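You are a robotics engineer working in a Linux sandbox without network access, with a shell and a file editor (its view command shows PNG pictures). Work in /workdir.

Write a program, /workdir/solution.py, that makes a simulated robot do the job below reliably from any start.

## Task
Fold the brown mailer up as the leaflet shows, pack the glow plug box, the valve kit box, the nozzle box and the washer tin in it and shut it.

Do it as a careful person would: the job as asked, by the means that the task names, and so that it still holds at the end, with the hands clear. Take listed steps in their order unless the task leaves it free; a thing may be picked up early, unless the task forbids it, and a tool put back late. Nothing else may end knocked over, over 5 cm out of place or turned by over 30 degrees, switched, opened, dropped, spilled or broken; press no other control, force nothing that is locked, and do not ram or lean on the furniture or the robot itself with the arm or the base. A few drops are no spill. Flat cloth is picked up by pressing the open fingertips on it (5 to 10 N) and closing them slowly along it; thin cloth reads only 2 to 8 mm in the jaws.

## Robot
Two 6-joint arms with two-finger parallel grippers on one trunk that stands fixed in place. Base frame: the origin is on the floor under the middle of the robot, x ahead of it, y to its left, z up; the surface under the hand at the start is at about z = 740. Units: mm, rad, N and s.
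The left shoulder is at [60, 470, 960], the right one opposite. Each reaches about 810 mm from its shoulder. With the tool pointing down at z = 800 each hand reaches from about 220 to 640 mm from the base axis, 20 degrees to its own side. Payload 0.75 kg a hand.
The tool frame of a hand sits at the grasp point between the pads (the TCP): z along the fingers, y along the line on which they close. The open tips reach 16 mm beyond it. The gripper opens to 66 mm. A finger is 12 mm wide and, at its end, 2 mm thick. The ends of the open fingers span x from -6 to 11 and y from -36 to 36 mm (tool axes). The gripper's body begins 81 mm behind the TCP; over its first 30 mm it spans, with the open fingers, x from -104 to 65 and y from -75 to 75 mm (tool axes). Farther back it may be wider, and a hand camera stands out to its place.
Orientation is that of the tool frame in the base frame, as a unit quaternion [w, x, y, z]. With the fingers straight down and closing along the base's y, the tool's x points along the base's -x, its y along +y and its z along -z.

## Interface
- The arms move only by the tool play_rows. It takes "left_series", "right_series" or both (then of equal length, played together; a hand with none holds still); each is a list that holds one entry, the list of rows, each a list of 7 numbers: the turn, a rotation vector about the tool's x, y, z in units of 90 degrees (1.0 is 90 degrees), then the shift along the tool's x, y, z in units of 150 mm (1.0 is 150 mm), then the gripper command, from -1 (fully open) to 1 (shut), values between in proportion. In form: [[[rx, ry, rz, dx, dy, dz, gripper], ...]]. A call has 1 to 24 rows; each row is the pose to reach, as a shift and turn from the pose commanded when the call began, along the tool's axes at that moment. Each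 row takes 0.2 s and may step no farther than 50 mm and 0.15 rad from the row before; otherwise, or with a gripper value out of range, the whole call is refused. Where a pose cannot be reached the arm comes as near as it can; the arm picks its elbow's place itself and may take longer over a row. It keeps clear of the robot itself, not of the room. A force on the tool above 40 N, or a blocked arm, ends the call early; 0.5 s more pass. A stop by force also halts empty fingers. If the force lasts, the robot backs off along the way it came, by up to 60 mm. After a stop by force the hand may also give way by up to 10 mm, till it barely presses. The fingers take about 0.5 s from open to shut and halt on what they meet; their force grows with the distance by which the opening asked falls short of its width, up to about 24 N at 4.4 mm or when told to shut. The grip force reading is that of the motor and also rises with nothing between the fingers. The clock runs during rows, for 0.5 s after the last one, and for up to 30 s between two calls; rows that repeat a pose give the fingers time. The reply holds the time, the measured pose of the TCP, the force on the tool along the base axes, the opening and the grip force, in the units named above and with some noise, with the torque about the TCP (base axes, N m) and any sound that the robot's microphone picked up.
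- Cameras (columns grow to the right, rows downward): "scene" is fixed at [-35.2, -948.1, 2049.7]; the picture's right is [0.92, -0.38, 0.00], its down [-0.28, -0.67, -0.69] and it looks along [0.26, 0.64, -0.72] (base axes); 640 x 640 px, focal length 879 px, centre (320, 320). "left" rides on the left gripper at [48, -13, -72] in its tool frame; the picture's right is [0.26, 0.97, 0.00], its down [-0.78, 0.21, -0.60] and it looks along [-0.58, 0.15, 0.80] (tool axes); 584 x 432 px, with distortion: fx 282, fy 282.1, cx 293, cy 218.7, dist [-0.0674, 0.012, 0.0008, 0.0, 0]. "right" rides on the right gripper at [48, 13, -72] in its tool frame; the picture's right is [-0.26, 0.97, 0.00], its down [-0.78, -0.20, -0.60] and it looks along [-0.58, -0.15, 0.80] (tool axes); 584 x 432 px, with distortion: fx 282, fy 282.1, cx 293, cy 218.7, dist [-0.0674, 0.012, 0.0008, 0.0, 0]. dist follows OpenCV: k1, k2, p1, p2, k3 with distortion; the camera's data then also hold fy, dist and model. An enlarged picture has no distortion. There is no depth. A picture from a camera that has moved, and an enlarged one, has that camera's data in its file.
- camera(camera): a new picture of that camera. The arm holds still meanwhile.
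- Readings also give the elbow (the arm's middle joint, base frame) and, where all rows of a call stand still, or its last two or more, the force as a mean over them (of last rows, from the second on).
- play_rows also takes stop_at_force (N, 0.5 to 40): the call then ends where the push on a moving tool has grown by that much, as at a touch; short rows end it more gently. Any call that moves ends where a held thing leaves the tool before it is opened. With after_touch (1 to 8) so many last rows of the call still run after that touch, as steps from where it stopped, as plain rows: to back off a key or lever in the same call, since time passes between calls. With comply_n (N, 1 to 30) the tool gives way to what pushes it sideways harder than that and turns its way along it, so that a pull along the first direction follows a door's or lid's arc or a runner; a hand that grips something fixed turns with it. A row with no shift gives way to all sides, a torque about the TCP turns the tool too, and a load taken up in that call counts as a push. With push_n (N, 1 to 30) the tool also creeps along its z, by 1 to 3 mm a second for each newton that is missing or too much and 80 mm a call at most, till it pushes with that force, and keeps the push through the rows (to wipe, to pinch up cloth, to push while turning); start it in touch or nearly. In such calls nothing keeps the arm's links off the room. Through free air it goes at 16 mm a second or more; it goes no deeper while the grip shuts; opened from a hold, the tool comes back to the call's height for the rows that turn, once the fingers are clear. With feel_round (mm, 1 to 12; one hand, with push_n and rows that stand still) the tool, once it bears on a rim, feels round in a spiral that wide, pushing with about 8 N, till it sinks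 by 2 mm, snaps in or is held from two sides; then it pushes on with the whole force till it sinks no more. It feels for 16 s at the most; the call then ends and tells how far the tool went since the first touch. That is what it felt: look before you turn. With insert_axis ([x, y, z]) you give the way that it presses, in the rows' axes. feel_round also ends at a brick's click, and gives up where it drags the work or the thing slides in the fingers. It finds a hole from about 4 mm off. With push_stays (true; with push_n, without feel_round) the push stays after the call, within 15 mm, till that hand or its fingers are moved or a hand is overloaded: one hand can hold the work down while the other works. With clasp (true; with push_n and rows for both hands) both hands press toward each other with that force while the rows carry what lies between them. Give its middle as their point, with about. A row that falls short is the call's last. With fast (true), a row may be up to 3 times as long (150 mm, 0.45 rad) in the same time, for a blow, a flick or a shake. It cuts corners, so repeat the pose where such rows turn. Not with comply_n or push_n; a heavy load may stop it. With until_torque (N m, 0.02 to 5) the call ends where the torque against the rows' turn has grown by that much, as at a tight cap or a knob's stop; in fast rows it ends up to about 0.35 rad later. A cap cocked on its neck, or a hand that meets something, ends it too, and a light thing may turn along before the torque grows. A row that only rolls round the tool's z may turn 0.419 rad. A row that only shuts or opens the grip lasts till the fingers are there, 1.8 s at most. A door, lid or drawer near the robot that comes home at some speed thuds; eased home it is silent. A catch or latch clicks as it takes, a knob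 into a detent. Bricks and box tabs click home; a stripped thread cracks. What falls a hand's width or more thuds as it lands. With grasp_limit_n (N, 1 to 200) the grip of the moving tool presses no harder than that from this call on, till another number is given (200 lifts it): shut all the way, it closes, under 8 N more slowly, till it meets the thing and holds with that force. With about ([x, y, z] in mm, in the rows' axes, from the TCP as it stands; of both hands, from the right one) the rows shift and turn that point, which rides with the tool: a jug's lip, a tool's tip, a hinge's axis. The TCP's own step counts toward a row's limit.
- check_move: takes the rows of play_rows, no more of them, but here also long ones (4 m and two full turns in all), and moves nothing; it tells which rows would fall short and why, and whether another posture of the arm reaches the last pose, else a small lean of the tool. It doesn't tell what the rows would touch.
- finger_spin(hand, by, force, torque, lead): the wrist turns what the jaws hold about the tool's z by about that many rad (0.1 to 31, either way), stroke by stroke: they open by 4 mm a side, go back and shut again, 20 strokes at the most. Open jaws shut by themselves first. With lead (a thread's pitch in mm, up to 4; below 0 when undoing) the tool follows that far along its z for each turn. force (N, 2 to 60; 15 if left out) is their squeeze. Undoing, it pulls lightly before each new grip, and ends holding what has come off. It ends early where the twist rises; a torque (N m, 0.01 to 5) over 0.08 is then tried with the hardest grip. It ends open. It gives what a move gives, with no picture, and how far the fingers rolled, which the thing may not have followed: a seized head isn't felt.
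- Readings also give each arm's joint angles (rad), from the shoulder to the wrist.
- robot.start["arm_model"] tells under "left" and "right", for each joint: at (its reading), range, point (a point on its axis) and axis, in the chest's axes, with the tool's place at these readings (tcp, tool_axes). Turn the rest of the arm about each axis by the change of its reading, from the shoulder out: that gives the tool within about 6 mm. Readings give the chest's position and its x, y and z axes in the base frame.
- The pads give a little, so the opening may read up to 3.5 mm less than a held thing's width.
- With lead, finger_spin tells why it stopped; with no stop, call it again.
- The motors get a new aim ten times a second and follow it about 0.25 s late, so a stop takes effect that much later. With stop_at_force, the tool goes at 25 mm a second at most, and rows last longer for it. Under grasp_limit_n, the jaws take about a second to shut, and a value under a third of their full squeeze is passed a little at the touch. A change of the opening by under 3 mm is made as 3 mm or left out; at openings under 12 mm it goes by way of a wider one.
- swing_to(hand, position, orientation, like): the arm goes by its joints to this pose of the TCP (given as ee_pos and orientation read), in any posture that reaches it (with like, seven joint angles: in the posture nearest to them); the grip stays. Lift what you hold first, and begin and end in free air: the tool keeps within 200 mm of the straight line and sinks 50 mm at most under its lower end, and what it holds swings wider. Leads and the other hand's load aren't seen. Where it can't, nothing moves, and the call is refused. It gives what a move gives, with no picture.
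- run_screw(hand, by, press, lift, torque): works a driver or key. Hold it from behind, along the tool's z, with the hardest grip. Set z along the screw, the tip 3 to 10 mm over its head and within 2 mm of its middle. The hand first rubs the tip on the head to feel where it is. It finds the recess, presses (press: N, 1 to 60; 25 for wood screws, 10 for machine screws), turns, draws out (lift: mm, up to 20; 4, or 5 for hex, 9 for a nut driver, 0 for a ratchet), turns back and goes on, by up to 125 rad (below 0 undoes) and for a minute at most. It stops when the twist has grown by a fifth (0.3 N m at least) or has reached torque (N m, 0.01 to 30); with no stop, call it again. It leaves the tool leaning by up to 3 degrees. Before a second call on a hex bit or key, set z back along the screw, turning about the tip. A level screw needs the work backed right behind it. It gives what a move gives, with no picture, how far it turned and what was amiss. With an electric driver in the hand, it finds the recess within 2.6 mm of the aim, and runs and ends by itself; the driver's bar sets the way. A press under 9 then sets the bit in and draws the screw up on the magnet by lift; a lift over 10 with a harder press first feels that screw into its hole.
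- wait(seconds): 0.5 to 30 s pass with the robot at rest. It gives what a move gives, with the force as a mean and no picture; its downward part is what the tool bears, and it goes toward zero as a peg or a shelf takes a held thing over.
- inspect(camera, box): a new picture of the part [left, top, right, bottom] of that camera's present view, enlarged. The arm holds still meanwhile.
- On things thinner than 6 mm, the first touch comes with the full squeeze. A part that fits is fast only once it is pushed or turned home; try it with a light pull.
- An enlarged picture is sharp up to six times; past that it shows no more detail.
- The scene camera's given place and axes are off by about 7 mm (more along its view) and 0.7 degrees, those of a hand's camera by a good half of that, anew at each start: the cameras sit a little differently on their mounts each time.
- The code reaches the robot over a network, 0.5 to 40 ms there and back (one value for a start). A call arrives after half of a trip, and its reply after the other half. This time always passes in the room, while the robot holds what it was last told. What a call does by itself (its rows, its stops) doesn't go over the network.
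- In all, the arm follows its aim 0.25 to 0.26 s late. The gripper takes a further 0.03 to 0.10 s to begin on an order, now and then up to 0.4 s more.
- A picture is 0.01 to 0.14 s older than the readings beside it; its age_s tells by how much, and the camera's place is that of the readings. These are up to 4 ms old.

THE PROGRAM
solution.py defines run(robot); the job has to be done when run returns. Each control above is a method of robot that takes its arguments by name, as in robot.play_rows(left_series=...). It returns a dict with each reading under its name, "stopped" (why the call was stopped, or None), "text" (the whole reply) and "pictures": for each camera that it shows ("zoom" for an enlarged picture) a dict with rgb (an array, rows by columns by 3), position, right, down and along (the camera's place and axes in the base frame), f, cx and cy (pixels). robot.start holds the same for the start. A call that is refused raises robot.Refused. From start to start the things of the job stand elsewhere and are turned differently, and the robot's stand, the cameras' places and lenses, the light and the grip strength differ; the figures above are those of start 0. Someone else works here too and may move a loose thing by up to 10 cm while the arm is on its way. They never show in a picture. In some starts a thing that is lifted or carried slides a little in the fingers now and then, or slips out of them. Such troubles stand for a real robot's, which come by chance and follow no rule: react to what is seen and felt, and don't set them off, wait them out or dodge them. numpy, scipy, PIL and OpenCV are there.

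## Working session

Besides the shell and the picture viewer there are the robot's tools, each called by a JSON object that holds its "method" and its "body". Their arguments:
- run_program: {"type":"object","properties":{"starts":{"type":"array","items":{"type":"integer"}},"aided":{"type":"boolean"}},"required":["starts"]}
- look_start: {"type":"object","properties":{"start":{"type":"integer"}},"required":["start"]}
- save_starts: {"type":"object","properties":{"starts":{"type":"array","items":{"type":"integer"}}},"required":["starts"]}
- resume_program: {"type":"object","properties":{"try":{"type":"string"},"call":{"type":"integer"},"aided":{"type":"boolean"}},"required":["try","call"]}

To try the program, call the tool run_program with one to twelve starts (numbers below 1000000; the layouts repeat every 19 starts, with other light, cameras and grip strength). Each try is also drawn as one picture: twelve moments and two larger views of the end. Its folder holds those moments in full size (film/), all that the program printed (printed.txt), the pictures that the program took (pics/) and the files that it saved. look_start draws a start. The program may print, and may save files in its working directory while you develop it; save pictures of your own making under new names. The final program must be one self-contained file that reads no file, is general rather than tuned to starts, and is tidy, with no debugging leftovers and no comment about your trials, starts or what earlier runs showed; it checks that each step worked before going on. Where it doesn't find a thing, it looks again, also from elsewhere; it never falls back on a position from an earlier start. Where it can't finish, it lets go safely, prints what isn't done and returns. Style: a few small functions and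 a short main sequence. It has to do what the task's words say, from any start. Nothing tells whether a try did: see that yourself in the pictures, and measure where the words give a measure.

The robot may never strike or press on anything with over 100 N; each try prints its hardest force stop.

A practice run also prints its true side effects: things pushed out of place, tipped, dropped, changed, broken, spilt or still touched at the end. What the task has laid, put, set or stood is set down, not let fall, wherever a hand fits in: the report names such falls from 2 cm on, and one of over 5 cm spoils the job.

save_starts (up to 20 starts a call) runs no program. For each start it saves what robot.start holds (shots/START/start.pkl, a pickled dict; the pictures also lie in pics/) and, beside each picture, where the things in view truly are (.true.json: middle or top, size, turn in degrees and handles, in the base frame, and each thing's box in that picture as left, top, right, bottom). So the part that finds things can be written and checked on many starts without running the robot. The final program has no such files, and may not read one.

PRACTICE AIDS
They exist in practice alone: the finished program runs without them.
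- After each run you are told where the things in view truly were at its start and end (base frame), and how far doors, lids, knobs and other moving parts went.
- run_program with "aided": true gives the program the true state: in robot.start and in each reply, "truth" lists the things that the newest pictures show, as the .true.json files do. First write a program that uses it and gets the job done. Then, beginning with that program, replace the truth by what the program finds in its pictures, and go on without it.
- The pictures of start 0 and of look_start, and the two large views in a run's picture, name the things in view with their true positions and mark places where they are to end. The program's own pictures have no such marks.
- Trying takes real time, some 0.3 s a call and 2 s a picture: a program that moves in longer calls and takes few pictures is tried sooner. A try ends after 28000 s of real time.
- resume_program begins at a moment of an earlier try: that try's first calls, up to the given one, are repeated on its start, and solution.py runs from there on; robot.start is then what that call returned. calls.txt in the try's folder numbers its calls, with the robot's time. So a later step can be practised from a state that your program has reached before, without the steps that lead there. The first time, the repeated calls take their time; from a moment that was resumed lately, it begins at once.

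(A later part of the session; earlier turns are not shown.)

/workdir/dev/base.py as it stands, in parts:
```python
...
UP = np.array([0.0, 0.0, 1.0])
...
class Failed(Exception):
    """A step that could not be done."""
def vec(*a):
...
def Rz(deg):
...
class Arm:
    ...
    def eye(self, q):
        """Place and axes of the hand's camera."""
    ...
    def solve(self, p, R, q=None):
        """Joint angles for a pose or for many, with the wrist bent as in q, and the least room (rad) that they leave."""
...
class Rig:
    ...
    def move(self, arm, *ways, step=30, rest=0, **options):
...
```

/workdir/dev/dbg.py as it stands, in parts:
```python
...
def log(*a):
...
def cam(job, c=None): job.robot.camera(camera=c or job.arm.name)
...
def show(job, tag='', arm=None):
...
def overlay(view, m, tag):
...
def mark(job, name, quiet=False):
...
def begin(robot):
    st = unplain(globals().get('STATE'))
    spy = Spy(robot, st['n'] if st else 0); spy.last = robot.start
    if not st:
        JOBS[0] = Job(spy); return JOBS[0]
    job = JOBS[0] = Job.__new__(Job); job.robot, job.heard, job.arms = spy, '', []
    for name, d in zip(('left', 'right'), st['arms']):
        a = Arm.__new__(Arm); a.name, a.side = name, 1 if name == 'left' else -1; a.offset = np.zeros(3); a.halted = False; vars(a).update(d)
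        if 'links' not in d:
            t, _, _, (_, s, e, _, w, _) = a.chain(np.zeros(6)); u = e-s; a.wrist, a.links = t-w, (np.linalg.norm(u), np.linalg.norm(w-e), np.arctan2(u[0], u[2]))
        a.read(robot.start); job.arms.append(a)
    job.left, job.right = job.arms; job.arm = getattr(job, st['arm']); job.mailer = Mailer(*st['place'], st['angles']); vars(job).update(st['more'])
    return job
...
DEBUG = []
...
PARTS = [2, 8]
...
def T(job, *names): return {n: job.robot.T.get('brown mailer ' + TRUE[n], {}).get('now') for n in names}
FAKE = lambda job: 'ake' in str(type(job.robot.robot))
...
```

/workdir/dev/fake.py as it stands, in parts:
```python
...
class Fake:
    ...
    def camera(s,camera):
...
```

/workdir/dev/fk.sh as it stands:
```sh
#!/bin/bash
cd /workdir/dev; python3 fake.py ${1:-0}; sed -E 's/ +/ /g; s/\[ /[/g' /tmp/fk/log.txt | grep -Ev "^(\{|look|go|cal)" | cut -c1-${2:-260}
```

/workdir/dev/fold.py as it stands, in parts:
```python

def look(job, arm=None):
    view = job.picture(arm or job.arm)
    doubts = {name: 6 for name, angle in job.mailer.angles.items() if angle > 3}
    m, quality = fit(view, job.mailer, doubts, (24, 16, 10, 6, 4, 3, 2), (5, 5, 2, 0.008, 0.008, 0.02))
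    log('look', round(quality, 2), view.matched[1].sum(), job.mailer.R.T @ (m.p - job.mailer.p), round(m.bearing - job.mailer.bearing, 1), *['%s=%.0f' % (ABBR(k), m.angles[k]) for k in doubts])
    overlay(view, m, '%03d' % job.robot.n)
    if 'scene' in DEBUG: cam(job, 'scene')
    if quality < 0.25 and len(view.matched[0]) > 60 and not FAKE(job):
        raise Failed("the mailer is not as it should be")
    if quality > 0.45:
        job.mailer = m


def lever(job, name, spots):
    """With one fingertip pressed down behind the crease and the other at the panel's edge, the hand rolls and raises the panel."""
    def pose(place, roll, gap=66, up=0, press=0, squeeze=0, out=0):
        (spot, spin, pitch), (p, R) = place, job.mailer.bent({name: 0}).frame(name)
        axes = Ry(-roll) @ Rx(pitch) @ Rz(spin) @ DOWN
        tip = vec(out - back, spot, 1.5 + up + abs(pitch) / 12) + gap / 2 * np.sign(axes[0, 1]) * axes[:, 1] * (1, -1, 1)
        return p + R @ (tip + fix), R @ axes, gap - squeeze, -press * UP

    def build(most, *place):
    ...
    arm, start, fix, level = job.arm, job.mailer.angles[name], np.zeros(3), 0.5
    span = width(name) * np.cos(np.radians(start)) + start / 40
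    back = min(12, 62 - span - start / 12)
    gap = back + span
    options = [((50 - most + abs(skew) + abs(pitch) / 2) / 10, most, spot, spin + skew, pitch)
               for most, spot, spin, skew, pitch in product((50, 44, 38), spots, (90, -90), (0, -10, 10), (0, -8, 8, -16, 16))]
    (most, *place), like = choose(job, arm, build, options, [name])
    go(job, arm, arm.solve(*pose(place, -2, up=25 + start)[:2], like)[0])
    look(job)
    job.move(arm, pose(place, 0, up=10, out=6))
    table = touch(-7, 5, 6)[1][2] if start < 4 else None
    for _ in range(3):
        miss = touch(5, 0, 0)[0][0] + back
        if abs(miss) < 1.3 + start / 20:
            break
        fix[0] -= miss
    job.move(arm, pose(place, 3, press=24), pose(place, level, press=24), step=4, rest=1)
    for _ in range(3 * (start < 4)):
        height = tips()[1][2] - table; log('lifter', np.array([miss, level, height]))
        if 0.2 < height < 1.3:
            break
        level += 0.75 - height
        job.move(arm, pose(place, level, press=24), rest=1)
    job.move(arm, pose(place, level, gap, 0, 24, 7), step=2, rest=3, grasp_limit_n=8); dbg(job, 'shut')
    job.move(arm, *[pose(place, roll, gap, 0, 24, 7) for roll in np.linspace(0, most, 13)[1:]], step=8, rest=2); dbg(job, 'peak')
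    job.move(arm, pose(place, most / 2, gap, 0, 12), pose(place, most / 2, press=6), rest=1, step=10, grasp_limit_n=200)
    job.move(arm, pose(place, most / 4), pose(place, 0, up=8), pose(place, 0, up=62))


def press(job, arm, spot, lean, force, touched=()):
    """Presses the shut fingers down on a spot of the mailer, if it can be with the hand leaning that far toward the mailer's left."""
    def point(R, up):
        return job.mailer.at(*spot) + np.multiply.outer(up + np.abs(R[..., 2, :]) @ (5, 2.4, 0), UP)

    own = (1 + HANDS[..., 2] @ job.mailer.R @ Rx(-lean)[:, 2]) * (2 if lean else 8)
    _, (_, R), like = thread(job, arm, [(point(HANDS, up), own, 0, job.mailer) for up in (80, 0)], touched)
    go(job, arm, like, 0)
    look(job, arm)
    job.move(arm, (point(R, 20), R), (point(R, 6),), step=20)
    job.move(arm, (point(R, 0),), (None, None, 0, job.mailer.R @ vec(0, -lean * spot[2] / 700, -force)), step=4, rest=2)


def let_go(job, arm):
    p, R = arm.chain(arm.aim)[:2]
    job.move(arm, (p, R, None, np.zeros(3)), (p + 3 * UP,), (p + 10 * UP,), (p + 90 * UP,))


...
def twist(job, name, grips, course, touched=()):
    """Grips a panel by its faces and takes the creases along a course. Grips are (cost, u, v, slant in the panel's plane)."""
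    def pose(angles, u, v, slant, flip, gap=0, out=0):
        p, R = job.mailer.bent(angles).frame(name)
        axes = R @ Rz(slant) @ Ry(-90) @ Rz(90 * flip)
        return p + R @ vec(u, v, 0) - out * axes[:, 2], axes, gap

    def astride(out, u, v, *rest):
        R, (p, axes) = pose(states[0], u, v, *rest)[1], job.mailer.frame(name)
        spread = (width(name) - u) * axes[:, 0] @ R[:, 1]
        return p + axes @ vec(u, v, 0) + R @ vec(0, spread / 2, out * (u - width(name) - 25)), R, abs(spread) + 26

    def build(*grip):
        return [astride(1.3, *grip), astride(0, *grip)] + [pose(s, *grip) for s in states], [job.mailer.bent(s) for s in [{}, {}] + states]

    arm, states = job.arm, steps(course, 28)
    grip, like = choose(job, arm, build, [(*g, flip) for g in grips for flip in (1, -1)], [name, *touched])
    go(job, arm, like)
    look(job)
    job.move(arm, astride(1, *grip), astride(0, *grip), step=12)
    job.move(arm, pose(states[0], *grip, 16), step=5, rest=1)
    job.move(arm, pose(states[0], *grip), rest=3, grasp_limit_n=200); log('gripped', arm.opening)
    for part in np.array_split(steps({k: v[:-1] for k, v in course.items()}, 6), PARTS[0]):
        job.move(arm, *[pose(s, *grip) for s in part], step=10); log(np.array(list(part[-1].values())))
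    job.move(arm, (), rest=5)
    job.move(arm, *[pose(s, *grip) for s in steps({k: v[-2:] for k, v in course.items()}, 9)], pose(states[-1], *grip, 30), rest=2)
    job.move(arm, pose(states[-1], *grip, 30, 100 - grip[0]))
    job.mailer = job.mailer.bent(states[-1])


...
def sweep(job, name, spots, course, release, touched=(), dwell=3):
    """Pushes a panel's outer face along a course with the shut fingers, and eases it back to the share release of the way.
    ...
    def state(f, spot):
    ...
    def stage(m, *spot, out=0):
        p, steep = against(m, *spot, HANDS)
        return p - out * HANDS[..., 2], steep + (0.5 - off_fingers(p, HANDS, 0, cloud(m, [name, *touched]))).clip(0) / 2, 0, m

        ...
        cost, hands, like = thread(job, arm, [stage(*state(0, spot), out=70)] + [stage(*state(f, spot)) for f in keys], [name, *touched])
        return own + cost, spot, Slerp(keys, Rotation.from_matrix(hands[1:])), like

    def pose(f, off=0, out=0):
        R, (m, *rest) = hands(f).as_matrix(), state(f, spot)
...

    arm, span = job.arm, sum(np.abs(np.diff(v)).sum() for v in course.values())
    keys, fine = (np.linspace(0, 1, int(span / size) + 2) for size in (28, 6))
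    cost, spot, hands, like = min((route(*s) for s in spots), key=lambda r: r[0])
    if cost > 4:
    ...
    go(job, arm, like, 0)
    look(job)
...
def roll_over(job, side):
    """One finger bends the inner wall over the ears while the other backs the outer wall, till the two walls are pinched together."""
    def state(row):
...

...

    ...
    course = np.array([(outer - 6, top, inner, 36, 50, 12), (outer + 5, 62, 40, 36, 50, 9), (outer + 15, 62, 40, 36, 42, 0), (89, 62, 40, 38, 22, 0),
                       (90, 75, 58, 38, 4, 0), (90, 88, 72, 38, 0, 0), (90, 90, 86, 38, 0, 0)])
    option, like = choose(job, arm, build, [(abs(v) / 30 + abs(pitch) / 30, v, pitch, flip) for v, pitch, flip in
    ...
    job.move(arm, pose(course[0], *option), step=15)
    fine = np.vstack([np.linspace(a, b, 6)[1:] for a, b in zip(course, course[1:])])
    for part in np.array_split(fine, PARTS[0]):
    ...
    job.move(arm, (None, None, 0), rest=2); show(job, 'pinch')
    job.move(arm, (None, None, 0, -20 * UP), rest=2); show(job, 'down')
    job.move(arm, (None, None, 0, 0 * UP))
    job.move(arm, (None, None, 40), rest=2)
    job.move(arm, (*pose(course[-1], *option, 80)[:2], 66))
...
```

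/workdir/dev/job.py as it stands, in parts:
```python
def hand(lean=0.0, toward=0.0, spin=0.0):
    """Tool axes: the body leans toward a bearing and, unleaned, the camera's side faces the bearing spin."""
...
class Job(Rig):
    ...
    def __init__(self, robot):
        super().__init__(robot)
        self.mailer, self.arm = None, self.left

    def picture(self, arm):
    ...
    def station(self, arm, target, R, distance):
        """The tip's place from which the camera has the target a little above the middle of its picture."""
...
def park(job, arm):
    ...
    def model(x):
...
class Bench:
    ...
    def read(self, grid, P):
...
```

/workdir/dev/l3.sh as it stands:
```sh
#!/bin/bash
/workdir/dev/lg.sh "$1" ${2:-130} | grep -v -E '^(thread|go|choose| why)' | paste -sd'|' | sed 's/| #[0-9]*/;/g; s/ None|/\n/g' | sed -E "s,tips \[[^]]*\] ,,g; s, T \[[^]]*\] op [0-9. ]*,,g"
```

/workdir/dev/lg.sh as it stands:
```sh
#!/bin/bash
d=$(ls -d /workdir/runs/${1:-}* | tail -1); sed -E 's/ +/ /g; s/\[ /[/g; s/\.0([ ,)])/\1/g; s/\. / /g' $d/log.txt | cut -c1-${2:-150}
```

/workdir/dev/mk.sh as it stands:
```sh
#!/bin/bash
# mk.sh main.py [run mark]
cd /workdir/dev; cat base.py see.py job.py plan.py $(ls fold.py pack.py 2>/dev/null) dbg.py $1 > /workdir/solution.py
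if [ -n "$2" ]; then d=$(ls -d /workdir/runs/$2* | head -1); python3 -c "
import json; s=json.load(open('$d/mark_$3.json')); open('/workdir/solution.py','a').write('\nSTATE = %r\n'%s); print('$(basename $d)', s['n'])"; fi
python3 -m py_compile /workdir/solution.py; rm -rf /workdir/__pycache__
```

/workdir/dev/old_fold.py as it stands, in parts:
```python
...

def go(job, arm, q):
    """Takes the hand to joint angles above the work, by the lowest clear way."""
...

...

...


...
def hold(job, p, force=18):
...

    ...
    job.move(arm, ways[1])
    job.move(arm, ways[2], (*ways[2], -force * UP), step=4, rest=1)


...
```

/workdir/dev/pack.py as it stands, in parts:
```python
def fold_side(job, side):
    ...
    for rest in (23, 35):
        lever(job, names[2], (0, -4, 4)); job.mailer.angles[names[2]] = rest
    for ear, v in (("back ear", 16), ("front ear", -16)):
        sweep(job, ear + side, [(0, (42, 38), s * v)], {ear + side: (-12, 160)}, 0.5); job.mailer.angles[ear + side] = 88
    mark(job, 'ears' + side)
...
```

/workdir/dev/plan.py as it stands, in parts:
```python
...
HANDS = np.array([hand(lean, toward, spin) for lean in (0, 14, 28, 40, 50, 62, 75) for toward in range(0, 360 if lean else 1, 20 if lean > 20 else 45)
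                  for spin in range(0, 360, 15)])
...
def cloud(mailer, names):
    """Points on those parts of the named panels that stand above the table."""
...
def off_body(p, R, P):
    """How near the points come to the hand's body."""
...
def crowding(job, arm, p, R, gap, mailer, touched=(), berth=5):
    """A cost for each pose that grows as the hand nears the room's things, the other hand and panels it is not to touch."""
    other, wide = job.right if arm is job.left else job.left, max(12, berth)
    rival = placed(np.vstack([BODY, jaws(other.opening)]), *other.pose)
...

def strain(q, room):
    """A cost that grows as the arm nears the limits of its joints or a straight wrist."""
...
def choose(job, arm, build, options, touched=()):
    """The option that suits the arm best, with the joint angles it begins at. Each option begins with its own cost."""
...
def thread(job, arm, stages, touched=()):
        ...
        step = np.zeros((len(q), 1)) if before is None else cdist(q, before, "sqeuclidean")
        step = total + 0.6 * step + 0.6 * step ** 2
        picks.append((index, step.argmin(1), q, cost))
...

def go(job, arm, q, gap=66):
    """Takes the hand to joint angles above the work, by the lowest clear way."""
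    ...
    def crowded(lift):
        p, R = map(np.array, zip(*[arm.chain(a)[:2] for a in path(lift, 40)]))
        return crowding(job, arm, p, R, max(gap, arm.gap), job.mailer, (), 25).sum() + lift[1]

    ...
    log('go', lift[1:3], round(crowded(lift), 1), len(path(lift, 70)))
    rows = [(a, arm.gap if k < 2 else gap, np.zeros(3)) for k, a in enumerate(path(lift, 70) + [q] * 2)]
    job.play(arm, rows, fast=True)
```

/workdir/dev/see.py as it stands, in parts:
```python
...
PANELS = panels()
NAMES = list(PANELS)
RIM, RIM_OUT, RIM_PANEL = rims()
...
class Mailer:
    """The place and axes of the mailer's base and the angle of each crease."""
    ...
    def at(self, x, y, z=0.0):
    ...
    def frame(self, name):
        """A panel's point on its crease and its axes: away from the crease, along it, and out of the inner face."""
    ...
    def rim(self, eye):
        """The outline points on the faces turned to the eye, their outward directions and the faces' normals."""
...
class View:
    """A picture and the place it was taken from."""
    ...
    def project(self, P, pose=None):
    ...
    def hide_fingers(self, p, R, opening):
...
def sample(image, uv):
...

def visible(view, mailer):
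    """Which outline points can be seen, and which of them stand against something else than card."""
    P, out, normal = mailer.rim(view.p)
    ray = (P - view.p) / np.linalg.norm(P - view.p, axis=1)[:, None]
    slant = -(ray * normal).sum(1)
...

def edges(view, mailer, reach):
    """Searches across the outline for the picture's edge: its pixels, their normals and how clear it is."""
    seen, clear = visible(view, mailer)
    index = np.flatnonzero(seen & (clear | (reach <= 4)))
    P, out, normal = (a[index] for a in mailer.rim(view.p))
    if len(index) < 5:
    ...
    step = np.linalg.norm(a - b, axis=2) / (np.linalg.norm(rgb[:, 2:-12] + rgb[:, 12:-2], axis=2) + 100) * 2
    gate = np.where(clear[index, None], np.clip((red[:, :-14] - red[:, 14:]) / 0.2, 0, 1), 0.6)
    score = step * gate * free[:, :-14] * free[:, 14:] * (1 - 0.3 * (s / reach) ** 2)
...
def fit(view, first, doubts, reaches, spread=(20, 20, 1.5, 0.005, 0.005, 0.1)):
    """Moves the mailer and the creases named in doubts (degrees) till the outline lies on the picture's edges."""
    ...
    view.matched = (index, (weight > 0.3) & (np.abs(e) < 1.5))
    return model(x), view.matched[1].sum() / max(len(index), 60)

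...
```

```bash
cd /workdir/dev; python3 - <<'E'
s=open('see.py').read()
s=s.replace("return model(x), view.matched[1].sum() / max(len(index), 60)","return model(x), view.matched[1].sum() / max(len(index), 30)")
s+='''

def locate(view, mailer, half, turns):
    """The place nearby at which the outline of the mailer, folded as it is, has red within and green without."""
    seen, clear = visible(view, mailer)
    (P, out, _), red = (a[seen & clear][::2] for a in mailer.rim(view.p)), cv2.GaussianBlur(view.red, (0, 0), 2)
    shifts, best = np.array(list(product(*[np.arange(-half, half + 1, 6)] * 2, [0]))), (-np.inf, 0, 0)
    for angle in turns:
        within, without = (view.project((P + d * out - mailer.p) @ Rz(angle).T + mailer.p + shifts[:, None]) for d in (-5, 5))
        score = ((sample(red, within) - sample(red, without)) * sample(view.free, within) * sample(view.free, without)).sum(1)
        best = max(best, (score.max(), score.argmax(), angle))
    return Mailer(mailer.p + shifts[best[1]], Rz(best[2]) @ mailer.R, mailer.angles)


def borne_by(name):
    """The numbers of the panels that turn with a crease."""
    return [NAMES.index(name)] + [k for child, panel in PANELS.items() if panel[0] == name for k in borne_by(child)]


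def gauge(view, mailer, name):
    """The angle of a crease at which its panels' outline lies best on the picture's edges."""
    def score(angle):
        bent = mailer.bent({name: angle})
        index, uv, n, weight = edges(view, bent, 4, borne_by(name))
        miss = ((view.project(bent.rim(view.p)[0][index]) - uv) * n).sum(1)
        return (weight[1:] * (np.abs(np.diff(miss)) < 0.7) * (np.abs(miss[1:]) < 3.3) - 0.35).sum() - abs(angle - mailer.angles[name]) / 40

    angles = np.arange(0, min(130, mailer.angles[name] + 40), 3.0); SCAN[:] = [score(a) for a in angles]
    return angles[np.argmax(SCAN)]
'''
s=s.replace('''def visible(view, mailer):
    """Which outline points can be seen, and which of them stand against something else than card."""
    P, out, normal = mailer.rim(view.p)
''','''def visible(view, mailer, among=slice(None)):
    """Which outline points can be seen, and which of them stand against something else than card."""
    P, out, normal = (a[among] for a in mailer.rim(view.p))
''')
s=s.replace('''def edges(view, mailer, reach):''','''def edges(view, mailer, reach, panels=range(len(NAMES))):''')
s=s.replace('''    seen, clear = visible(view, mailer)
    index = np.flatnonzero(seen & (clear | (reach <= 4)))
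''','''    index = np.flatnonzero(np.isin(RIM_PANEL, panels))
    seen, clear = visible(view, mailer, index)
    index, clear = (a[seen & (clear | (reach <= 4))] for a in (index, clear))
''').replace("gate = np.where(clear[index, None],","gate = np.where(clear[:, None],")
open('see.py','w').write(s)

s=open('fold.py').read()
a=s.index('def look('); b=s.index('def lever(')
s=s[:a]+'''def refit(job, view, mailer, spread):
    doubts = {name: 6 for name, angle in mailer.angles.items() if angle > 3 and name not in job.locked}
    m, quality = fit(view, mailer, doubts, (20, 12, 7, 4, 3, 2), spread)
    log('look', round(quality, 2), view.matched[1].sum(), job.mailer.R.T @ (m.p - job.mailer.p), round(m.bearing - job.mailer.bearing, 1))
    overlay(view, m, '%03d' % job.robot.n)
    return m, quality


def look(job, arm):
    """Sets the mailer's place right by what the hand sees from where it is about to work."""
    view = job.picture(arm)
    mailer, quality = refit(job, view, job.mailer, (5, 5, 2, 0.008, 0.008, 0.02))
    if quality > 0.45:
        job.mailer = mailer
    elif quality < 0.25 and len(view.matched[0]) > 60 and not FAKE(job):
        raise Failed("the mailer is not where it was")


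def vantage(job, arm, names):
    """Takes the hand to where its camera sees the mailer well, and the named panels best."""
    def worth(k):
        view.p, view.R = arm.eye(q[k])
        seen, clear = visible(view, job.mailer, among)
        flow = [np.linalg.norm(view.project(Q) - view.project(P), axis=1).clip(0, 4) * seen * (0.4 + clear) for Q in nudged]
        return np.log(1 + (seen & clear).sum()) + sum(np.log(1 + f.sum()) for f in flow) - cost[k]

    view, among = View(job.robot.start["pictures"][arm.name], arm.eye(arm.q)), slice(None, None, 3)
    view.hide_fingers(*arm.pose, 66)
    P, *nudged = [job.mailer.bent(more).rim(view.p)[0][among] for more in [{}] + [{name: job.mailer.angles[name] + 5} for name in names]]
    target = np.mean([P.mean(0)] + [job.mailer.frame(name)[0] for name in names], 0)
    p = job.station(arm, target, HANDS, 290)
    q, room = arm.solve(p, HANDS, arm.aim)
    cost = strain(q, room) + np.linalg.norm(q - arm.aim, axis=1) / 6 + crowding(job, arm, p, HANDS, 66, job.mailer, (), 30)
    usable = np.flatnonzero(cost < cost.min() + 1)
    go(job, arm, q[max(usable[::len(usable) // 60 + 1], key=worth)])


def survey(job, arm, *names):
    """Finds the mailer's place anew from a good viewpoint, and measures the named creases."""
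    for half in (12, 108, 108):
        vantage(job, arm, names)
        view = job.picture(arm)
        mailer = locate(view, job.mailer, half, np.arange(-half, half + 1, 12) / 4)
        mailer = fit(view, mailer, {}, (10, 6, 4, 3), (10, 10, 2, 0.008, 0.008, 0.05))[0]
        for name in names:
            mailer.angles[name] = gauge(view, mailer, name); log('gauge', name, mailer.angles[name], round(max(SCAN), 1), round(max([s for k, s in enumerate(SCAN) if abs(3 * k - mailer.angles[name]) > 10] or [0]), 1))
        mailer, quality = refit(job, view, mailer, (5, 5, 2, 0.008, 0.008, 0.02))
        if quality > 0.45:
            job.mailer = mailer; log('seen', *['%s=%.0f/%s' % (k, mailer.angles[k], T(job, k)[k]) for k in names])
            return [mailer.angles[name] for name in names]
        park(job, arm)
    raise Failed("the mailer was not found again")


'''+s[b:]
s=s.replace("    look(job)\n","    look(job, arm)\n")
s=s.replace("job.mailer.R @ vec(0, -lean * spot[2] / 700, -force))","-force * UP)")
s=s.replace('''def let_go(''','''def pin(job, arm, side, force):
    """Holds the box down with both fingers laid across the top of a finished side wall."""
    def pose(lean, skew, spin, up=0, press=0):
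        R = job.mailer.R @ hand(lean, 90 * s + skew, 90 * s + skew + spin)
        return job.mailer.at(-14, 82 * s, 65.5 + up), R, 48, -press * UP

    s = 1 if side == "L" else -1
    options = [(abs(lean - 62) / 15 + abs(skew) / 15, lean, skew, spin) for lean in (62, 55, 48) for skew in (0, -8, 8) for spin in (0, 180)]
    option, like = choose(job, arm, lambda *o: ([pose(*o, 55), pose(*o)], [job.mailer] * 2), options, job.locked)
    go(job, arm, like, 48)
    look(job, arm)
    job.move(arm, pose(*option, 6), step=15)
    job.move(arm, pose(*option), pose(*option, 0, force), step=3, rest=2); show(job, 'pin', arm)


def let_go(''')
open('fold.py','w').write(s)
s=open('job.py').read()
s=s.replace("self.mailer, self.arm = None, self.left","self.mailer, self.arm, self.locked = None, self.left, []")
open('job.py','w').write(s)
s=open('dbg.py').read()
s=s.replace("job.robot, job.heard, job.arms = spy, '', []","job.robot, job.heard, job.arms, job.locked = spy, '', [], []")+"SCAN = []\n"
s=s.replace("    job.left, job.right = job.arms; job.arm","    spy.start = {**robot.start, 'pictures': {h: robot.start.get('pictures', {}).get(h) or spy.camera(camera=h)['pictures'][h] for h in ('left', 'right')}} if 'ake' not in str(type(robot)) else robot.start\n    job.left, job.right = job.arms; job.arm")
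open('dbg.py','w').write(s)
s=open('pack.py').read()
s=s.replace("job.mailer.angles[names[2]] = rest","job.mailer.angles[names[2]] = rest; survey(job, job.arm, names[2])")
s=s.replace("job.mailer.angles[ear + side] = 88","job.mailer.angles[ear + side] = 88; survey(job, job.arm, ear + side)")
open('pack.py','w').write(s)
E
cat > m13.py <<'E'
def run(robot):
    import time
    job = begin(robot); L, Rt = job.arms; m = job.mailer; PARTS[0] = 1; m.angles.update(back=88, front=88, topL=90, innerL=90)
    job.locked = ["topL", "innerL", "outerL", "front earL", "back earL"]
    pin(job, Rt, 'L', 22); t = time.process_time()
    survey(job, L); mark(job, 'pinned')
    fold_side(job, 'R'); cam(job, 'scene'); mark(job, 'box'); log('cpu', time.process_time() - t)
E
./mk.sh m13.py 068 carried; ./fk.sh 0 100 | grep -E 'ok|FAIL|cpu|gauge|choose|why'
```

```text
068_start0 336
ok 0 74 calls 15 pics 182 s
choose 0.76 [62, 0, 0]
choose 1.91 [50, -4, -90, 8]
gauge innerR 24.0 21.4 9.1
choose 2.19 [50, -4, -90, 8]
gauge innerR 36.0 21.4 -0.3
gauge back earR 87.0 8.0 3.2
gauge front earR 90.0 9.5 2.3
choose 0.88 [37, -15, -12, 1]
choose 3.7 [-11, -15, 0, 1]
choose 1.14 [-12, 10, -1]
cpu 11.474906422
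```

{"method": "resume_program", "body": {"try": "068_start0", "call": 336, "aided": true}}

```text
start 0: the program crashed; ended at 876 s after 65 calls; force stops 0; side effects: mailer left roll is still touched; mailer left dust is still touched; picture: runs/072_start0/film.png
truly, at the start (base frame, mm): brown mailer middle [368.0, 226.0, 741.0], turned -86.0 degrees; glow plug box middle [544.0, -130.0, 762.0], turned -83.0 degrees; brown mailer inside top [372.0, 227.0, 743.0], turned -86.0 degrees; valve kit box middle [478.0, -105.0, 761.0], turned -83.0 degrees; nozzle box middle [362.0, -106.0, 762.0], turned -89.0 degrees; washer tin middle [418.0, -182.0, 761.0], turned -86.0 degrees; spares board middle [452.0, -137.0, 746.0], turned -86.0 degrees; blue cloth middle [396.0, -345.0, 758.0], its own corners [[513.0, -305.0, 751.0], [476.0, -386.0, 741.0], [299.0, -335.0, 741.0], [396.0, -254.0, 748.0]], 26% lying open; brown mailer right front ear middle [294.0, 108.0, 741.0], turned to -0.0 degrees (shut 90.0, open 0.0); brown mailer right outer wall middle [376.0, 104.0, 741.0], turned to -0.0 degrees (shut 90.0, open 0.0); brown mailer right wall top middle [378.0, 72.0, 741.0], turned to 0.0 degrees (shut 90.0, open 0.0); brown mailer front wall middle [285.0, 221.0, 741.0], turned to 0.0 degrees (shut 90.0, open 0.0); brown mailer right inner wall middle [380.0, 40.0, 741.0], turned to 0.0 degrees (shut 90.0, open 0.0); brown mailer right back ear middle [456.0, 118.0, 741.0], turned to 0.0 degrees (shut 90.0, open 0.0); brown mailer back wall middle [451.0, 232.0, 741.0], turned to -0.0 degrees (shut 90.0, open 0.0); brown mailer left front ear middle [279.0, 335.0, 741.0], turned to -0.0 degrees (shut 90.0, open 0.0)
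truly, at the end (base frame, mm): brown mailer middle [389.0, 180.0, 759.0], turned 59.0 degrees; glow plug box middle [544.0, -130.0, 762.0], turned -83.0 degrees; brown mailer inside top [385.0, 182.0, 761.0], turned 59.0 degrees; valve kit box middle [478.0, -105.0, 761.0], turned -83.0 degrees; nozzle box middle [362.0, -106.0, 762.0], turned -89.0 degrees; washer tin middle [418.0, -182.0, 761.0], turned -86.0 degrees; brown mailer left wall top middle [338.0, 95.0, 799.0], turned to 95.0 degrees (shut 90.0, open 0.0); brown mailer left inner wall middle [342.0, 102.0, 771.0], turned to 85.4 degrees (shut 90.0, open 0.0); brown mailer left outer wall middle [339.0, 97.0, 770.0], turned to 89.5 degrees (shut 90.0, open 0.0); brown mailer left front ear middle [367.0, 84.0, 770.0], turned to 89.4 degrees (shut 90.0, open 0.0); brown mailer left lid wing middle [277.0, 105.0, 849.0], turned to 11.3 degrees (shut 90.0, open 0.0); brown mailer right inner wall middle [467.0, 312.0, 823.0], turned to 28.9 degrees (shut 90.0, open 0.0); brown mailer front wall middle [433.0, 147.0, 787.0], turned to 88.2 degrees (shut 90.0, open 0.0); brown mailer back wall middle [338.0, 204.0, 788.0], turned to 86.6 degrees (shut 90.0, open 0.0); brown mailer right wall top middle [466.0, 309.0, 792.0], turned to 46.7 degrees (shut 90.0, open 0.0); brown mailer lid middle [325.0, 194.0, 867.0], turned to -1.0 degrees (shut 90.0, open 0.0)
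truly, parts that move: brown mailer right front ear turns from 90 (shut) to 0 (open) degrees: -0 at the start, -1.4 to 156.2 on the way, 89.2 at the end; brown mailer right outer wall turns from 90 (shut) to 0 (open) degrees: -0 at the start, -1.2 to 5 on the way, -1.2 at the end; brown mailer right wall top turns from 90 (shut) to 0 (open) degrees: 0 at the start, -0.3 to 85.1 on the way, 46.7 at the end; brown mailer front wall turns from 90 (shut) to 0 (open) degrees: 0 at the start, 0 to 90 on the way, 88.2 at the end; brown mailer right inner wall turns from 90 (shut) to 0 (open) degrees: 0 at the start, 0 to 54.3 on the way, 28.9 at the end; brown mailer right back ear turns from 90 (shut) to 0 (open) degrees: 0 at the start, -0.9 to 21 on the way, 19.9 at the end; brown mailer back wall turns from 90 (shut) to 0 (open) degrees: -0 at the start, -0 to 89.2 on the way, 86.6 at the end; brown mailer left front ear turns from 90 (shut) to 0 (open) degrees: -0 at the start, -0 to 89.6 on the way, 89.4 at the end
Traceback (most recent call last):
  File "solution.py", line 1170, in run
    fold_side(job, 'R'); cam(job, 'scene'); mark(job, 'box'); log('cpu', time.process_time() - t)
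    ~~~~~~~~~^^^^^^^^^^
  File "solution.py", line 1048, in fold_side
    twist(job, names[2], grips(-11), course((62, 0, 3), (42, 60, 0), (34, 94, 0), (64, 58, 0), (48, 48, 10)), names)
    ~~~~~^^^^^^^^^^^^^^^^^^^^^^^^^^^^^^^^^^^^^^^^^^^^^^^^^^^^^^^^^^^^^^^^^^^^^^^^^^^^^^^^^^^^^^^^^^^^^^^^^^^^^^^^^^^
  File "solution.py", line 915, in twist
    look(job, arm)
    ~~~~^^^^^^^^^^
  File "solution.py", line 761, in look
    raise Failed("the mailer is not where it was")
<run_path>.Failed: the mailer is not where it was
```

```bash
cd /workdir/dev; ./l3.sh
```

```text
 #337 BW=88 x=400 y=175 z=741 yaw=150|@338; LWT=84 LOW=90 FW=88; LIW=95|look 0.92 108 [-3.9 1.9 -0.2] 0.4; LWT=95 LIW=86|pin 745.6 [-39.6 82.7 63.3] err [-1.5 0.6 -2.3] F [-0.5 5.5 17.1]|@343|look 0.7 164 [0.6 -0.6 1 ] -0.7|seen|== mark pinned 345
@345|look 0.97 31 [1.1 0.8 -1.5] 0.3|lifter [-0.9 0.5 1.6]|lifter [-0.9 -0.4 0.7]; RIW=10|@356; LFE=90 LBE=90|gauge innerR 12 22.1 9.5|look 0.71 209 [-1.7 2.6 1.4] 0.3|seen innerR=8/10.1|@358|look 1 37 [2 -2.4 -0.8] -0.4; RIW=51 RWT=6; RIW=24 RWT=-0|@367|gauge innerR 27 22.2 7.9|look 0.76 226 [-2.2 -0.1 1.4] 0.7|seen innerR=25/24.2|@369|look 0.58 95 [2.5 -2.6 -1.1] 0.0; RLW=88 RBE=18 x=392 yaw=154; RLW=46; RLW=43|@378|gauge back earR 45 -1.1 -1.4|look 0.69 190 [3.9 8 -0.4] 4.5|seen back earR=45/18.4|@380|look 0.9 38 [0 0.7 0 ] -0.2; RFE=82 x=382 y=172 yaw=159; RFE=156 x=391 yaw=154; RLW=46 RFE=89|@388|gauge front earR 96 10.5 7.0|look 0.78 182 [-0.3 -4.4 -2.4] -1.5|seen front earR=93/89.3|== mark earsR 390
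@390|look 0.61 30 [-0.2 3 -0.1] 0.1; RIW=45 RWT=9 ROW=3; RIW=54 RWT=11|gripped 2.1; RIW=23 RWT=85 LLW=25 y=180 z=764 yaw=148 tilt=14|[92 3 28.]; RBE=21 ROW=5; RIW=29 RWT=53 LLW=12 ROW=-1 z=759 tilt=11; RWT=47|@399|look 0.16 25 [-0.1 -0.6 0.4] -0.4
```

```bash
cd /workdir/dev; python3 - <<'E'
s=open('fold.py').read()
s=s.replace("""    go(job, arm, like, 0)
    look(job, arm)
    job.move(arm, pose(0, 4, 20)""","""    log('clearance', np.array([off_body(*pose(f)[:2], cloud(state(f, spot)[0], NAMES)) for f in fine]).astype(int))
    go(job, arm, like, 0)
    look(job, arm)
    job.move(arm, pose(0, 4, 20)""")
open('fold.py','w').write(s)
E
cat > t8.py <<'E'
def run(robot):
    job = begin(robot); L, Rt = job.arms; m = job.mailer; log(m.angles)
    sweep(job, 'back earR', [(0, (42, 38), -16)], {'back earR': (-12, 160)}, 0.5)
E
./mk.sh t8.py 072 369; ./fk.sh 0 400; head -1 /tmp/fk/log.txt | cut -c1-200;  ./lg.sh 072 300 | grep -A1 '^thread' | head -3; python3 ov.py last 4 0.5
```

```text
072_start0 369
ok 0 8 calls 1 pics 24 s
thread 5.45 [(0.2, 39, -49, 0), (0.8, 39, -69, -14), (0.1, 49, -69, -29), (0.3, 49, -90, -44), (0.1, 39, -90, 1), (0.6, 28, -151, -29), (0.2, 28, -151, -14), (0.3, 28, -171, 1), (0.6, 40, -170, 1)]
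clearance [24 23 23 24 24 20 18 16 14 5 0 -3 12 12 7 8 11 16 16 17 16 12 14 15 17 16 18 20 19 14]
@369
{'base': 0.0, 'front': 86.84531606500444, 'back': 86.08226369050654, 'lid': 0.0, 'flap': -0.0, 'front earL': 89.65859379588098, 'back earL': 92.02492323094052, 'wingL': 0.1, 'outerL': 90.0, 'topL': 90
thread 5.45 [(0.2, 39, -49, 0), (0.8, 39, -69, -14), (0.1, 49, -69, -29), (0.3, 49, -90, -44), (0.1, 39, -90, 1), (0.6, 28, -151, -29), (0.2, 28, -151, -14), (0.3, 28, -171, 1), (0.6, 40, -170, 1)]
@369
--
12
```

View /workdir/pics/m.png

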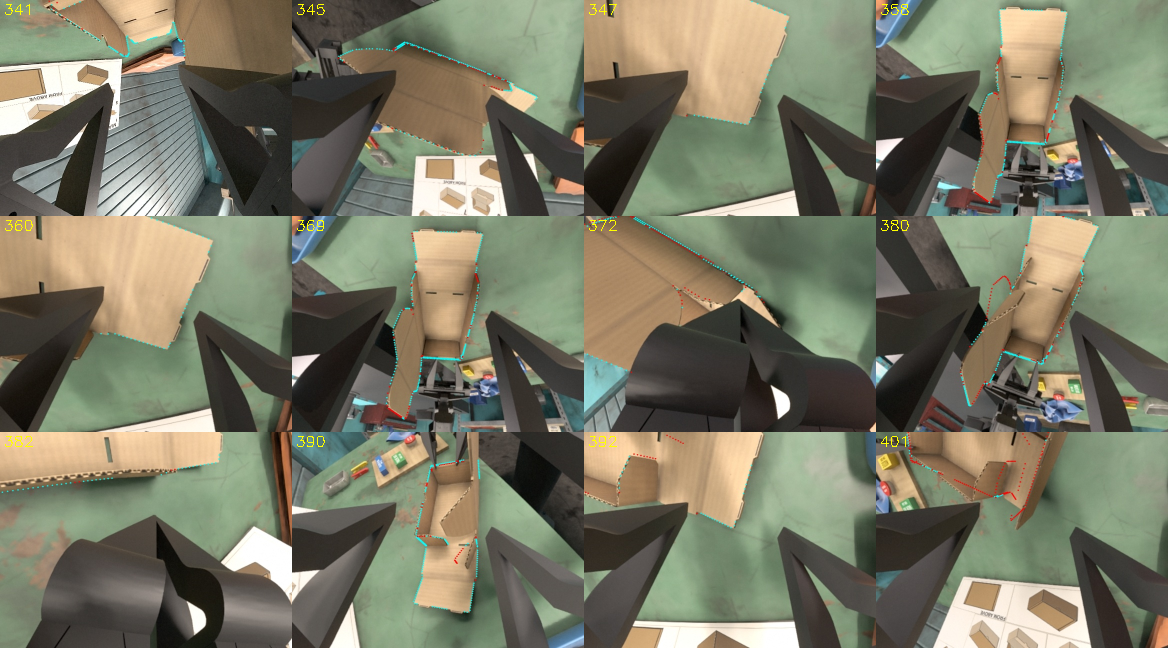

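```bash
cd /workdir/dev; python3 - <<'E'
s=open('fold.py').read()
s=s.replace("""    go(job, arm, like, 0)
    look(job, arm)
    job.move(arm, pose(0, 4, 20)""","""    go(job, arm, like)
    look(job, arm)
    job.move(arm, (None, None, 0), (), (), pose(0, 4, 20)""")
s=s.replace("""    go(job, arm, like, 0)
    look(job, arm)
    job.move(arm, (point(R, 20), R),""","""    go(job, arm, like)
    look(job, arm)
    job.move(arm, (None, None, 0), (), (point(R, 20), R),""")
s=s.replace("go(job, arm, like, 48)","go(job, arm, like)")
s=s.replace(".clip(0) / 2, 0, m",".clip(0) / 2, min(out, 66), m").replace("for size in (28, 6))","for size in (16, 6))")
s=s.replace("(point(HANDS, up), own, 0, job.mailer)","(point(HANDS, up), own, min(up, 66), job.mailer)")
s=s.replace("""log('clearance', np.array([off_body(*pose(f)[:2], cloud(state(f, spot)[0], NAMES)) for f in fine]).astype(int))""","""log('clearance', int(min([off_body(*pose(f)[:2], cloud(state(f, spot)[0], NAMES)) for f in fine])), round(cost, 2))""")
open('fold.py','w').write(s)
s=open('plan.py').read()
s=s.replace("def go(job, arm, q, gap=66):","def go(job, arm, q):").replace("max(gap, arm.gap)","66").replace("arm.gap if k < 2 else gap","arm.gap if k < 2 else 66")
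s=s.replace("max(12, berth)","max(16, berth)").replace("total + 0.6 * step + 0.6 * step ** 2","total + 1.5 * step + 4 * step ** 2")
open('plan.py','w').write(s)
E
cat > pack.py <<'E'


def until(job, name, least, action, *arguments):
    """Repeats an action, which tells the angle it should leave, till the camera shows a crease bent far enough."""
    for _ in range(5):
        if job.mailer.angles[name] < least:
            job.mailer.angles[name] = action(job, name, *arguments)
            survey(job, job.arm, name)
    if job.mailer.angles[name] < least:
        raise Failed(f"the {name} panel does not stay folded")


def fold_ear(job, name, v):
    sweep(job, name, [(0, (41, 38), v)], {name: (job.mailer.angles[name] - 14, 160)}, 0.5)
    return 88


def fold_side(job, side):
    s, names = 1 if side == "L" else -1, [part + side for part in ("outer", "top", "inner")]
    course = lambda *rows: dict(zip(names, zip(*rows)))
    grips = lambda u: [(abs(slant) / 40 + abs(v) / 40, u, v, slant) for slant in (0, -12, 12, -24, 24, -36, 36) for v in (0, -15, 15)]
    until(job, names[2], 27, lever, (0, -4, 4))
    for ear, v in (("back ear", 16), ("front ear", -16)):
        until(job, ear + side, 80, fold_ear, s * v)
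    twist(job, names[2], grips(37), course((2, 6, 62), (45, 6, 50), (92, 3, 28), (46, 2, 36)))
    twist(job, names[2], grips(-11), course((62, 0, 3), (42, 60, 0), (34, 94, 0), (64, 58, 0), (48, 48, 10)), names)
    job.mailer.angles.update(zip(names, (45, 44, 21)))
    roll_over(job, side)
    job.locked += names + ["front ear" + side, "back ear" + side]
    press(job, job.arm, (0, s * 87.5, 62), 0, 24, job.locked); let_go(job, job.arm)
E
python3 - <<'E'
s=open('/workdir/dev/fold.py').read()
s=s.replace("pose(place, 0, up=8), pose(place, 0, up=62))\n","pose(place, 0, up=8), pose(place, 0, up=62))\n    return min(start + 18, 36)\n")
open('/workdir/dev/fold.py','w').write(s)
E
cat > m13.py <<'E'
def run(robot):
    import time
    job = begin(robot); L, Rt = job.arms; m = job.mailer; PARTS[0] = 1; t = time.process_time()
    fold_side(job, 'R'); cam(job, 'scene'); mark(job, 'box'); log('cpu', time.process_time() - t)
E
./mk.sh m13.py 072 369; ./fk.sh 0 100 | grep -E 'ok|FAIL|cpu|gauge|choose|why|clear'
```

```text
072_start0 369
ok 0 56 calls 11 pics 140 s
choose 2.31 [50, -4, -90, 8]
gauge innerR 36.0 21.4 6.1
clearance 13 1.1
gauge back earR 90.0 8.0 0.6
clearance 17 0.69
gauge front earR 90.0 12.9 3.0
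choose 0.92 [37, -15, -12, 1]
choose 3.86 [-11, -15, 0, 1]
choose 1.22 [-12, 10, -1]
cpu 10.256714363
```

{"method": "resume_program", "body": {"try": "072_start0", "call": 369, "aided": true}}

```text
start 0: the program crashed; ended at 963 s after 73 calls; force stops 0; side effects: mailer left roll is still touched; picture: runs/073_start0/film.png
truly, at the start (base frame, mm): brown mailer middle [368.0, 226.0, 741.0], turned -86.0 degrees; glow plug box middle [544.0, -130.0, 762.0], turned -83.0 degrees; brown mailer inside top [372.0, 227.0, 743.0], turned -86.0 degrees; valve kit box middle [478.0, -105.0, 761.0], turned -83.0 degrees; nozzle box middle [362.0, -106.0, 762.0], turned -89.0 degrees; washer tin middle [418.0, -182.0, 761.0], turned -86.0 degrees; spares board middle [452.0, -137.0, 746.0], turned -86.0 degrees; blue cloth middle [396.0, -345.0, 758.0], its own corners [[513.0, -305.0, 751.0], [476.0, -386.0, 741.0], [299.0, -335.0, 741.0], [396.0, -254.0, 748.0]], 26% lying open; brown mailer right front ear middle [294.0, 108.0, 741.0], turned to -0.0 degrees (shut 90.0, open 0.0); brown mailer right outer wall middle [376.0, 104.0, 741.0], turned to -0.0 degrees (shut 90.0, open 0.0); brown mailer right wall top middle [378.0, 72.0, 741.0], turned to 0.0 degrees (shut 90.0, open 0.0); brown mailer front wall middle [285.0, 221.0, 741.0], turned to 0.0 degrees (shut 90.0, open 0.0); brown mailer right inner wall middle [380.0, 40.0, 741.0], turned to 0.0 degrees (shut 90.0, open 0.0); brown mailer right back ear middle [456.0, 118.0, 741.0], turned to 0.0 degrees (shut 90.0, open 0.0); brown mailer back wall middle [451.0, 232.0, 741.0], turned to -0.0 degrees (shut 90.0, open 0.0); brown mailer left front ear middle [279.0, 335.0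, 741.0], turned to -0.0 degrees (shut 90.0, open 0.0)
truly, at the end (base frame, mm): brown mailer middle [378.0, 176.0, 742.0], turned 70.0 degrees; glow plug box middle [544.0, -130.0, 762.0], turned -83.0 degrees; brown mailer inside top [375.0, 177.0, 743.0], turned 70.0 degrees; valve kit box middle [478.0, -105.0, 761.0], turned -83.0 degrees; nozzle box middle [362.0, -106.0, 762.0], turned -89.0 degrees; washer tin middle [418.0, -182.0, 761.0], turned -86.0 degrees; brown mailer left wall top middle [348.0, 91.0, 799.0], turned to 94.9 degrees (shut 90.0, open 0.0); brown mailer left outer wall middle [346.0, 88.0, 771.0], turned to 89.8 degrees (shut 90.0, open 0.0); brown mailer right lid wing middle [359.0, 292.0, 853.0], turned to 0.0 degrees (shut 90.0, open 0.0); brown mailer left lid wing middle [289.0, 99.0, 852.0], turned to -1.2 degrees (shut 90.0, open 0.0); brown mailer right inner wall middle [415.0, 276.0, 811.0], turned to 34.1 degrees (shut 90.0, open 0.0); brown mailer front wall middle [429.0, 157.0, 770.0], turned to 91.1 degrees (shut 90.0, open 0.0); brown mailer tuck flap middle [321.0, 197.0, 930.0], turned to -0.1 degrees (shut 90.0, open 0.0); brown mailer right wall top middle [422.0, 297.0, 790.0], turned to 54.9 degrees (shut 90.0, open 0.0); brown mailer lid middle [324.0, 195.0, 852.0], turned to -1.0 degrees (shut 90.0, open 0.0); brown mailer back wall middle [327.0, 194.0, 771.0], turned to 88.6 degrees (shut 90.0, open 0.0)
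truly, parts that move: brown mailer right front ear turns from 90 (shut) to 0 (open) degrees: -0 at the start, -0.8 to 162 on the way, 89.2 at the end; brown mailer right outer wall turns from 90 (shut) to 0 (open) degrees: -0 at the start, -0.1 to 90.5 on the way, 88.6 at the end; brown mailer right wall top turns from 90 (shut) to 0 (open) degrees: 0 at the start, -0.5 to 97 on the way, 54.9 at the end; brown mailer front wall turns from 90 (shut) to 0 (open) degrees: 0 at the start, 0 to 91.3 on the way, 91.1 at the end; brown mailer right inner wall turns from 90 (shut) to 0 (open) degrees: 0 at the start, 0 to 70 on the way, 34.1 at the end; brown mailer right back ear turns from 90 (shut) to 0 (open) degrees: 0 at the start, -0.9 to 161.7 on the way, 89.5 at the end; brown mailer back wall turns from 90 (shut) to 0 (open) degrees: -0 at the start, -0 to 88.6 on the way, 88.6 at the end; brown mailer left front ear turns from 90 (shut) to 0 (open) degrees: -0 at the start, -0 to 89.5 on the way, 89.5 at the end
Traceback (most recent call last):
  File "solution.py", line 1183, in run
    fold_side(job, 'R'); cam(job, 'scene'); mark(job, 'box'); log('cpu', time.process_time() - t)
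    ~~~~~~~~~^^^^^^^^^^
  File "solution.py", line 1067, in fold_side
    press(job, job.arm, (0, s * 87.5, 62), 0, 24, job.locked); let_go(job, job.arm)
    ~~~~~^^^^^^^^^^^^^^^^^^^^^^^^^^^^^^^^^^^^^^^^^^^^^^^^^^^^
  File "solution.py", line 858, in press
    look(job, arm)
    ~~~~^^^^^^^^^^
  File "solution.py", line 761, in look
    raise Failed("the mailer is not where it was")
<run_path>.Failed: the mailer is not where it was
```

```bash
cd /workdir/dev; ./l3.sh
```

```text
 #370 LWT=95 LOW=90 LIW=86 LFE=90 LBE=90 FW=88 BW=88 x=400 y=173 z=742 yaw=150|@370; RIW=24|look 1 40 [2 0.2 -1.6] -0.6; RIW=30; RIW=70 RWT=13; RIW=33 RWT=1|@379|gauge innerR 36 20.4 -0.3|look 0.84 199 [-1.9 -2.2 2.6] 0.3|seen innerR=36/33.1|clearance 13 1.17|@381|look 0.68 69 [2.4 1.6 -0.5] -0.2; RBE=93; RBE=162; RBE=93|@389|gauge back earR 96 6.1 -0.5|look 0.67 151 [-0.5 -0.3 -2.1] 0.2|seen back earR=93/92.7|clearance 14 0.82|@391|look 0.94 58 [-1.5 0.1 0.1] 0.3; FW=91 RFE=35 x=382 yaw=160; RFE=23; LLW=-2 x=376 y=176|@399|gauge front earR 3 -1.5 -5.2|look 0.74 210 [24.6 9.2 0.5] 10.5|seen front earR=3/22.8|clearance 11 0.56|@401|look 0.62 89 [-0.5 -0.3 -0.7] 0.3; RFE=122; RFE=162; RFE=93|@409|gauge front earR 87 0.4 -0.8|look 0.65 221 [-1.3 0.9 1.1] 0.0|seen front earR=89/92.8|@411|look 0.94 64 [0.2 1.2 -1.7] -0.1; RIW=49 RWT=5 ROW=4; RIW=56 RWT=8|gripped 2.1; RIW=29 RWT=2 ROW=90|[92 3 28.]; RIW=33 ROW=47|@420|look 0.74 118 [-2.6 -3.5 0.6] -0.5; RIW=30 ROW=54; RIW=10 RWT=-0 ROW=61|gripped 2.5; RWT=63 ROW=54; RWT=59 ROW=58|[64 58 0.]; RIW=22 RWT=43 ROW=45|@430|look 0.59 82 [0.2 1.1 1 ] -0.1; RIW=61 RWT=92 ROW=90; RIW=64 RWT=97 RFE=89 RBE=90|pinch 955.5 [-16.1 -76.1 29.3] err [-3.9 2.7 7.4] F [-2.9 1.1 12.8]|down 957 [-16.1 -76.3 29.1] err [-3.9 2.6 7.1] F [-3.8 1.9 22.1]; RIW=56 RWT=93; RIW=34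 RWT=55|@440|look 0.22 29 [-2.8 1 -0.1] -0.2
```

```bash
cd /workdir/dev; python3 - <<'E'
s=open('fold.py').read()
s=s.replace("(90, 75, 58, 38, 4, 0), (90, 88, 72, 38, 0, 0), (90, 90, 86, 38, 0, 0)])","(90, 80, 52, 38, 4, 0), (90, 85, 65, 35, 0, 0), (90, 80, 82, 30, 0, 0), (90, 75, 102, 26, 0, 0)])")
s=s.replace("""    job.move(arm, (None, None, 0, -20 * UP), rest=2); show(job, 'down')
    job.move(arm, (None, None, 0, 0 * UP))
""","").replace("np.linspace(a, b, 6)[1:] for a, b in zip(course","np.linspace(a, b, 5)[1:] for a, b in zip(course")
open('fold.py','w').write(s)
E
cat > m14.py <<'E'
def run(robot):
    job = begin(robot); L, Rt = job.arms; m = job.mailer; PARTS[0] = 7; DEBUG.append('parts')
    roll_over(job, 'R'); job.locked += ["topR", "innerR", "outerR", "front earR", "back earR"]
    press(job, job.arm, (0, -87.5, 62), 0, 24, job.locked); let_go(job, job.arm); mark(job, 'box')
E
./mk.sh m14.py 073 430; ./fk.sh 0 100 | head -1; python3 -c "
import cv2,numpy as np
cv2.imwrite('/workdir/pics/m.png',np.hstack([cv2.imread('/workdir/runs/073_start0/ov_%d.jpg'%k)[:,90:490] for k in (391,401,411)]))"
```

```text
073_start0 430
ok 0 16 calls 2 pics 26 s
```

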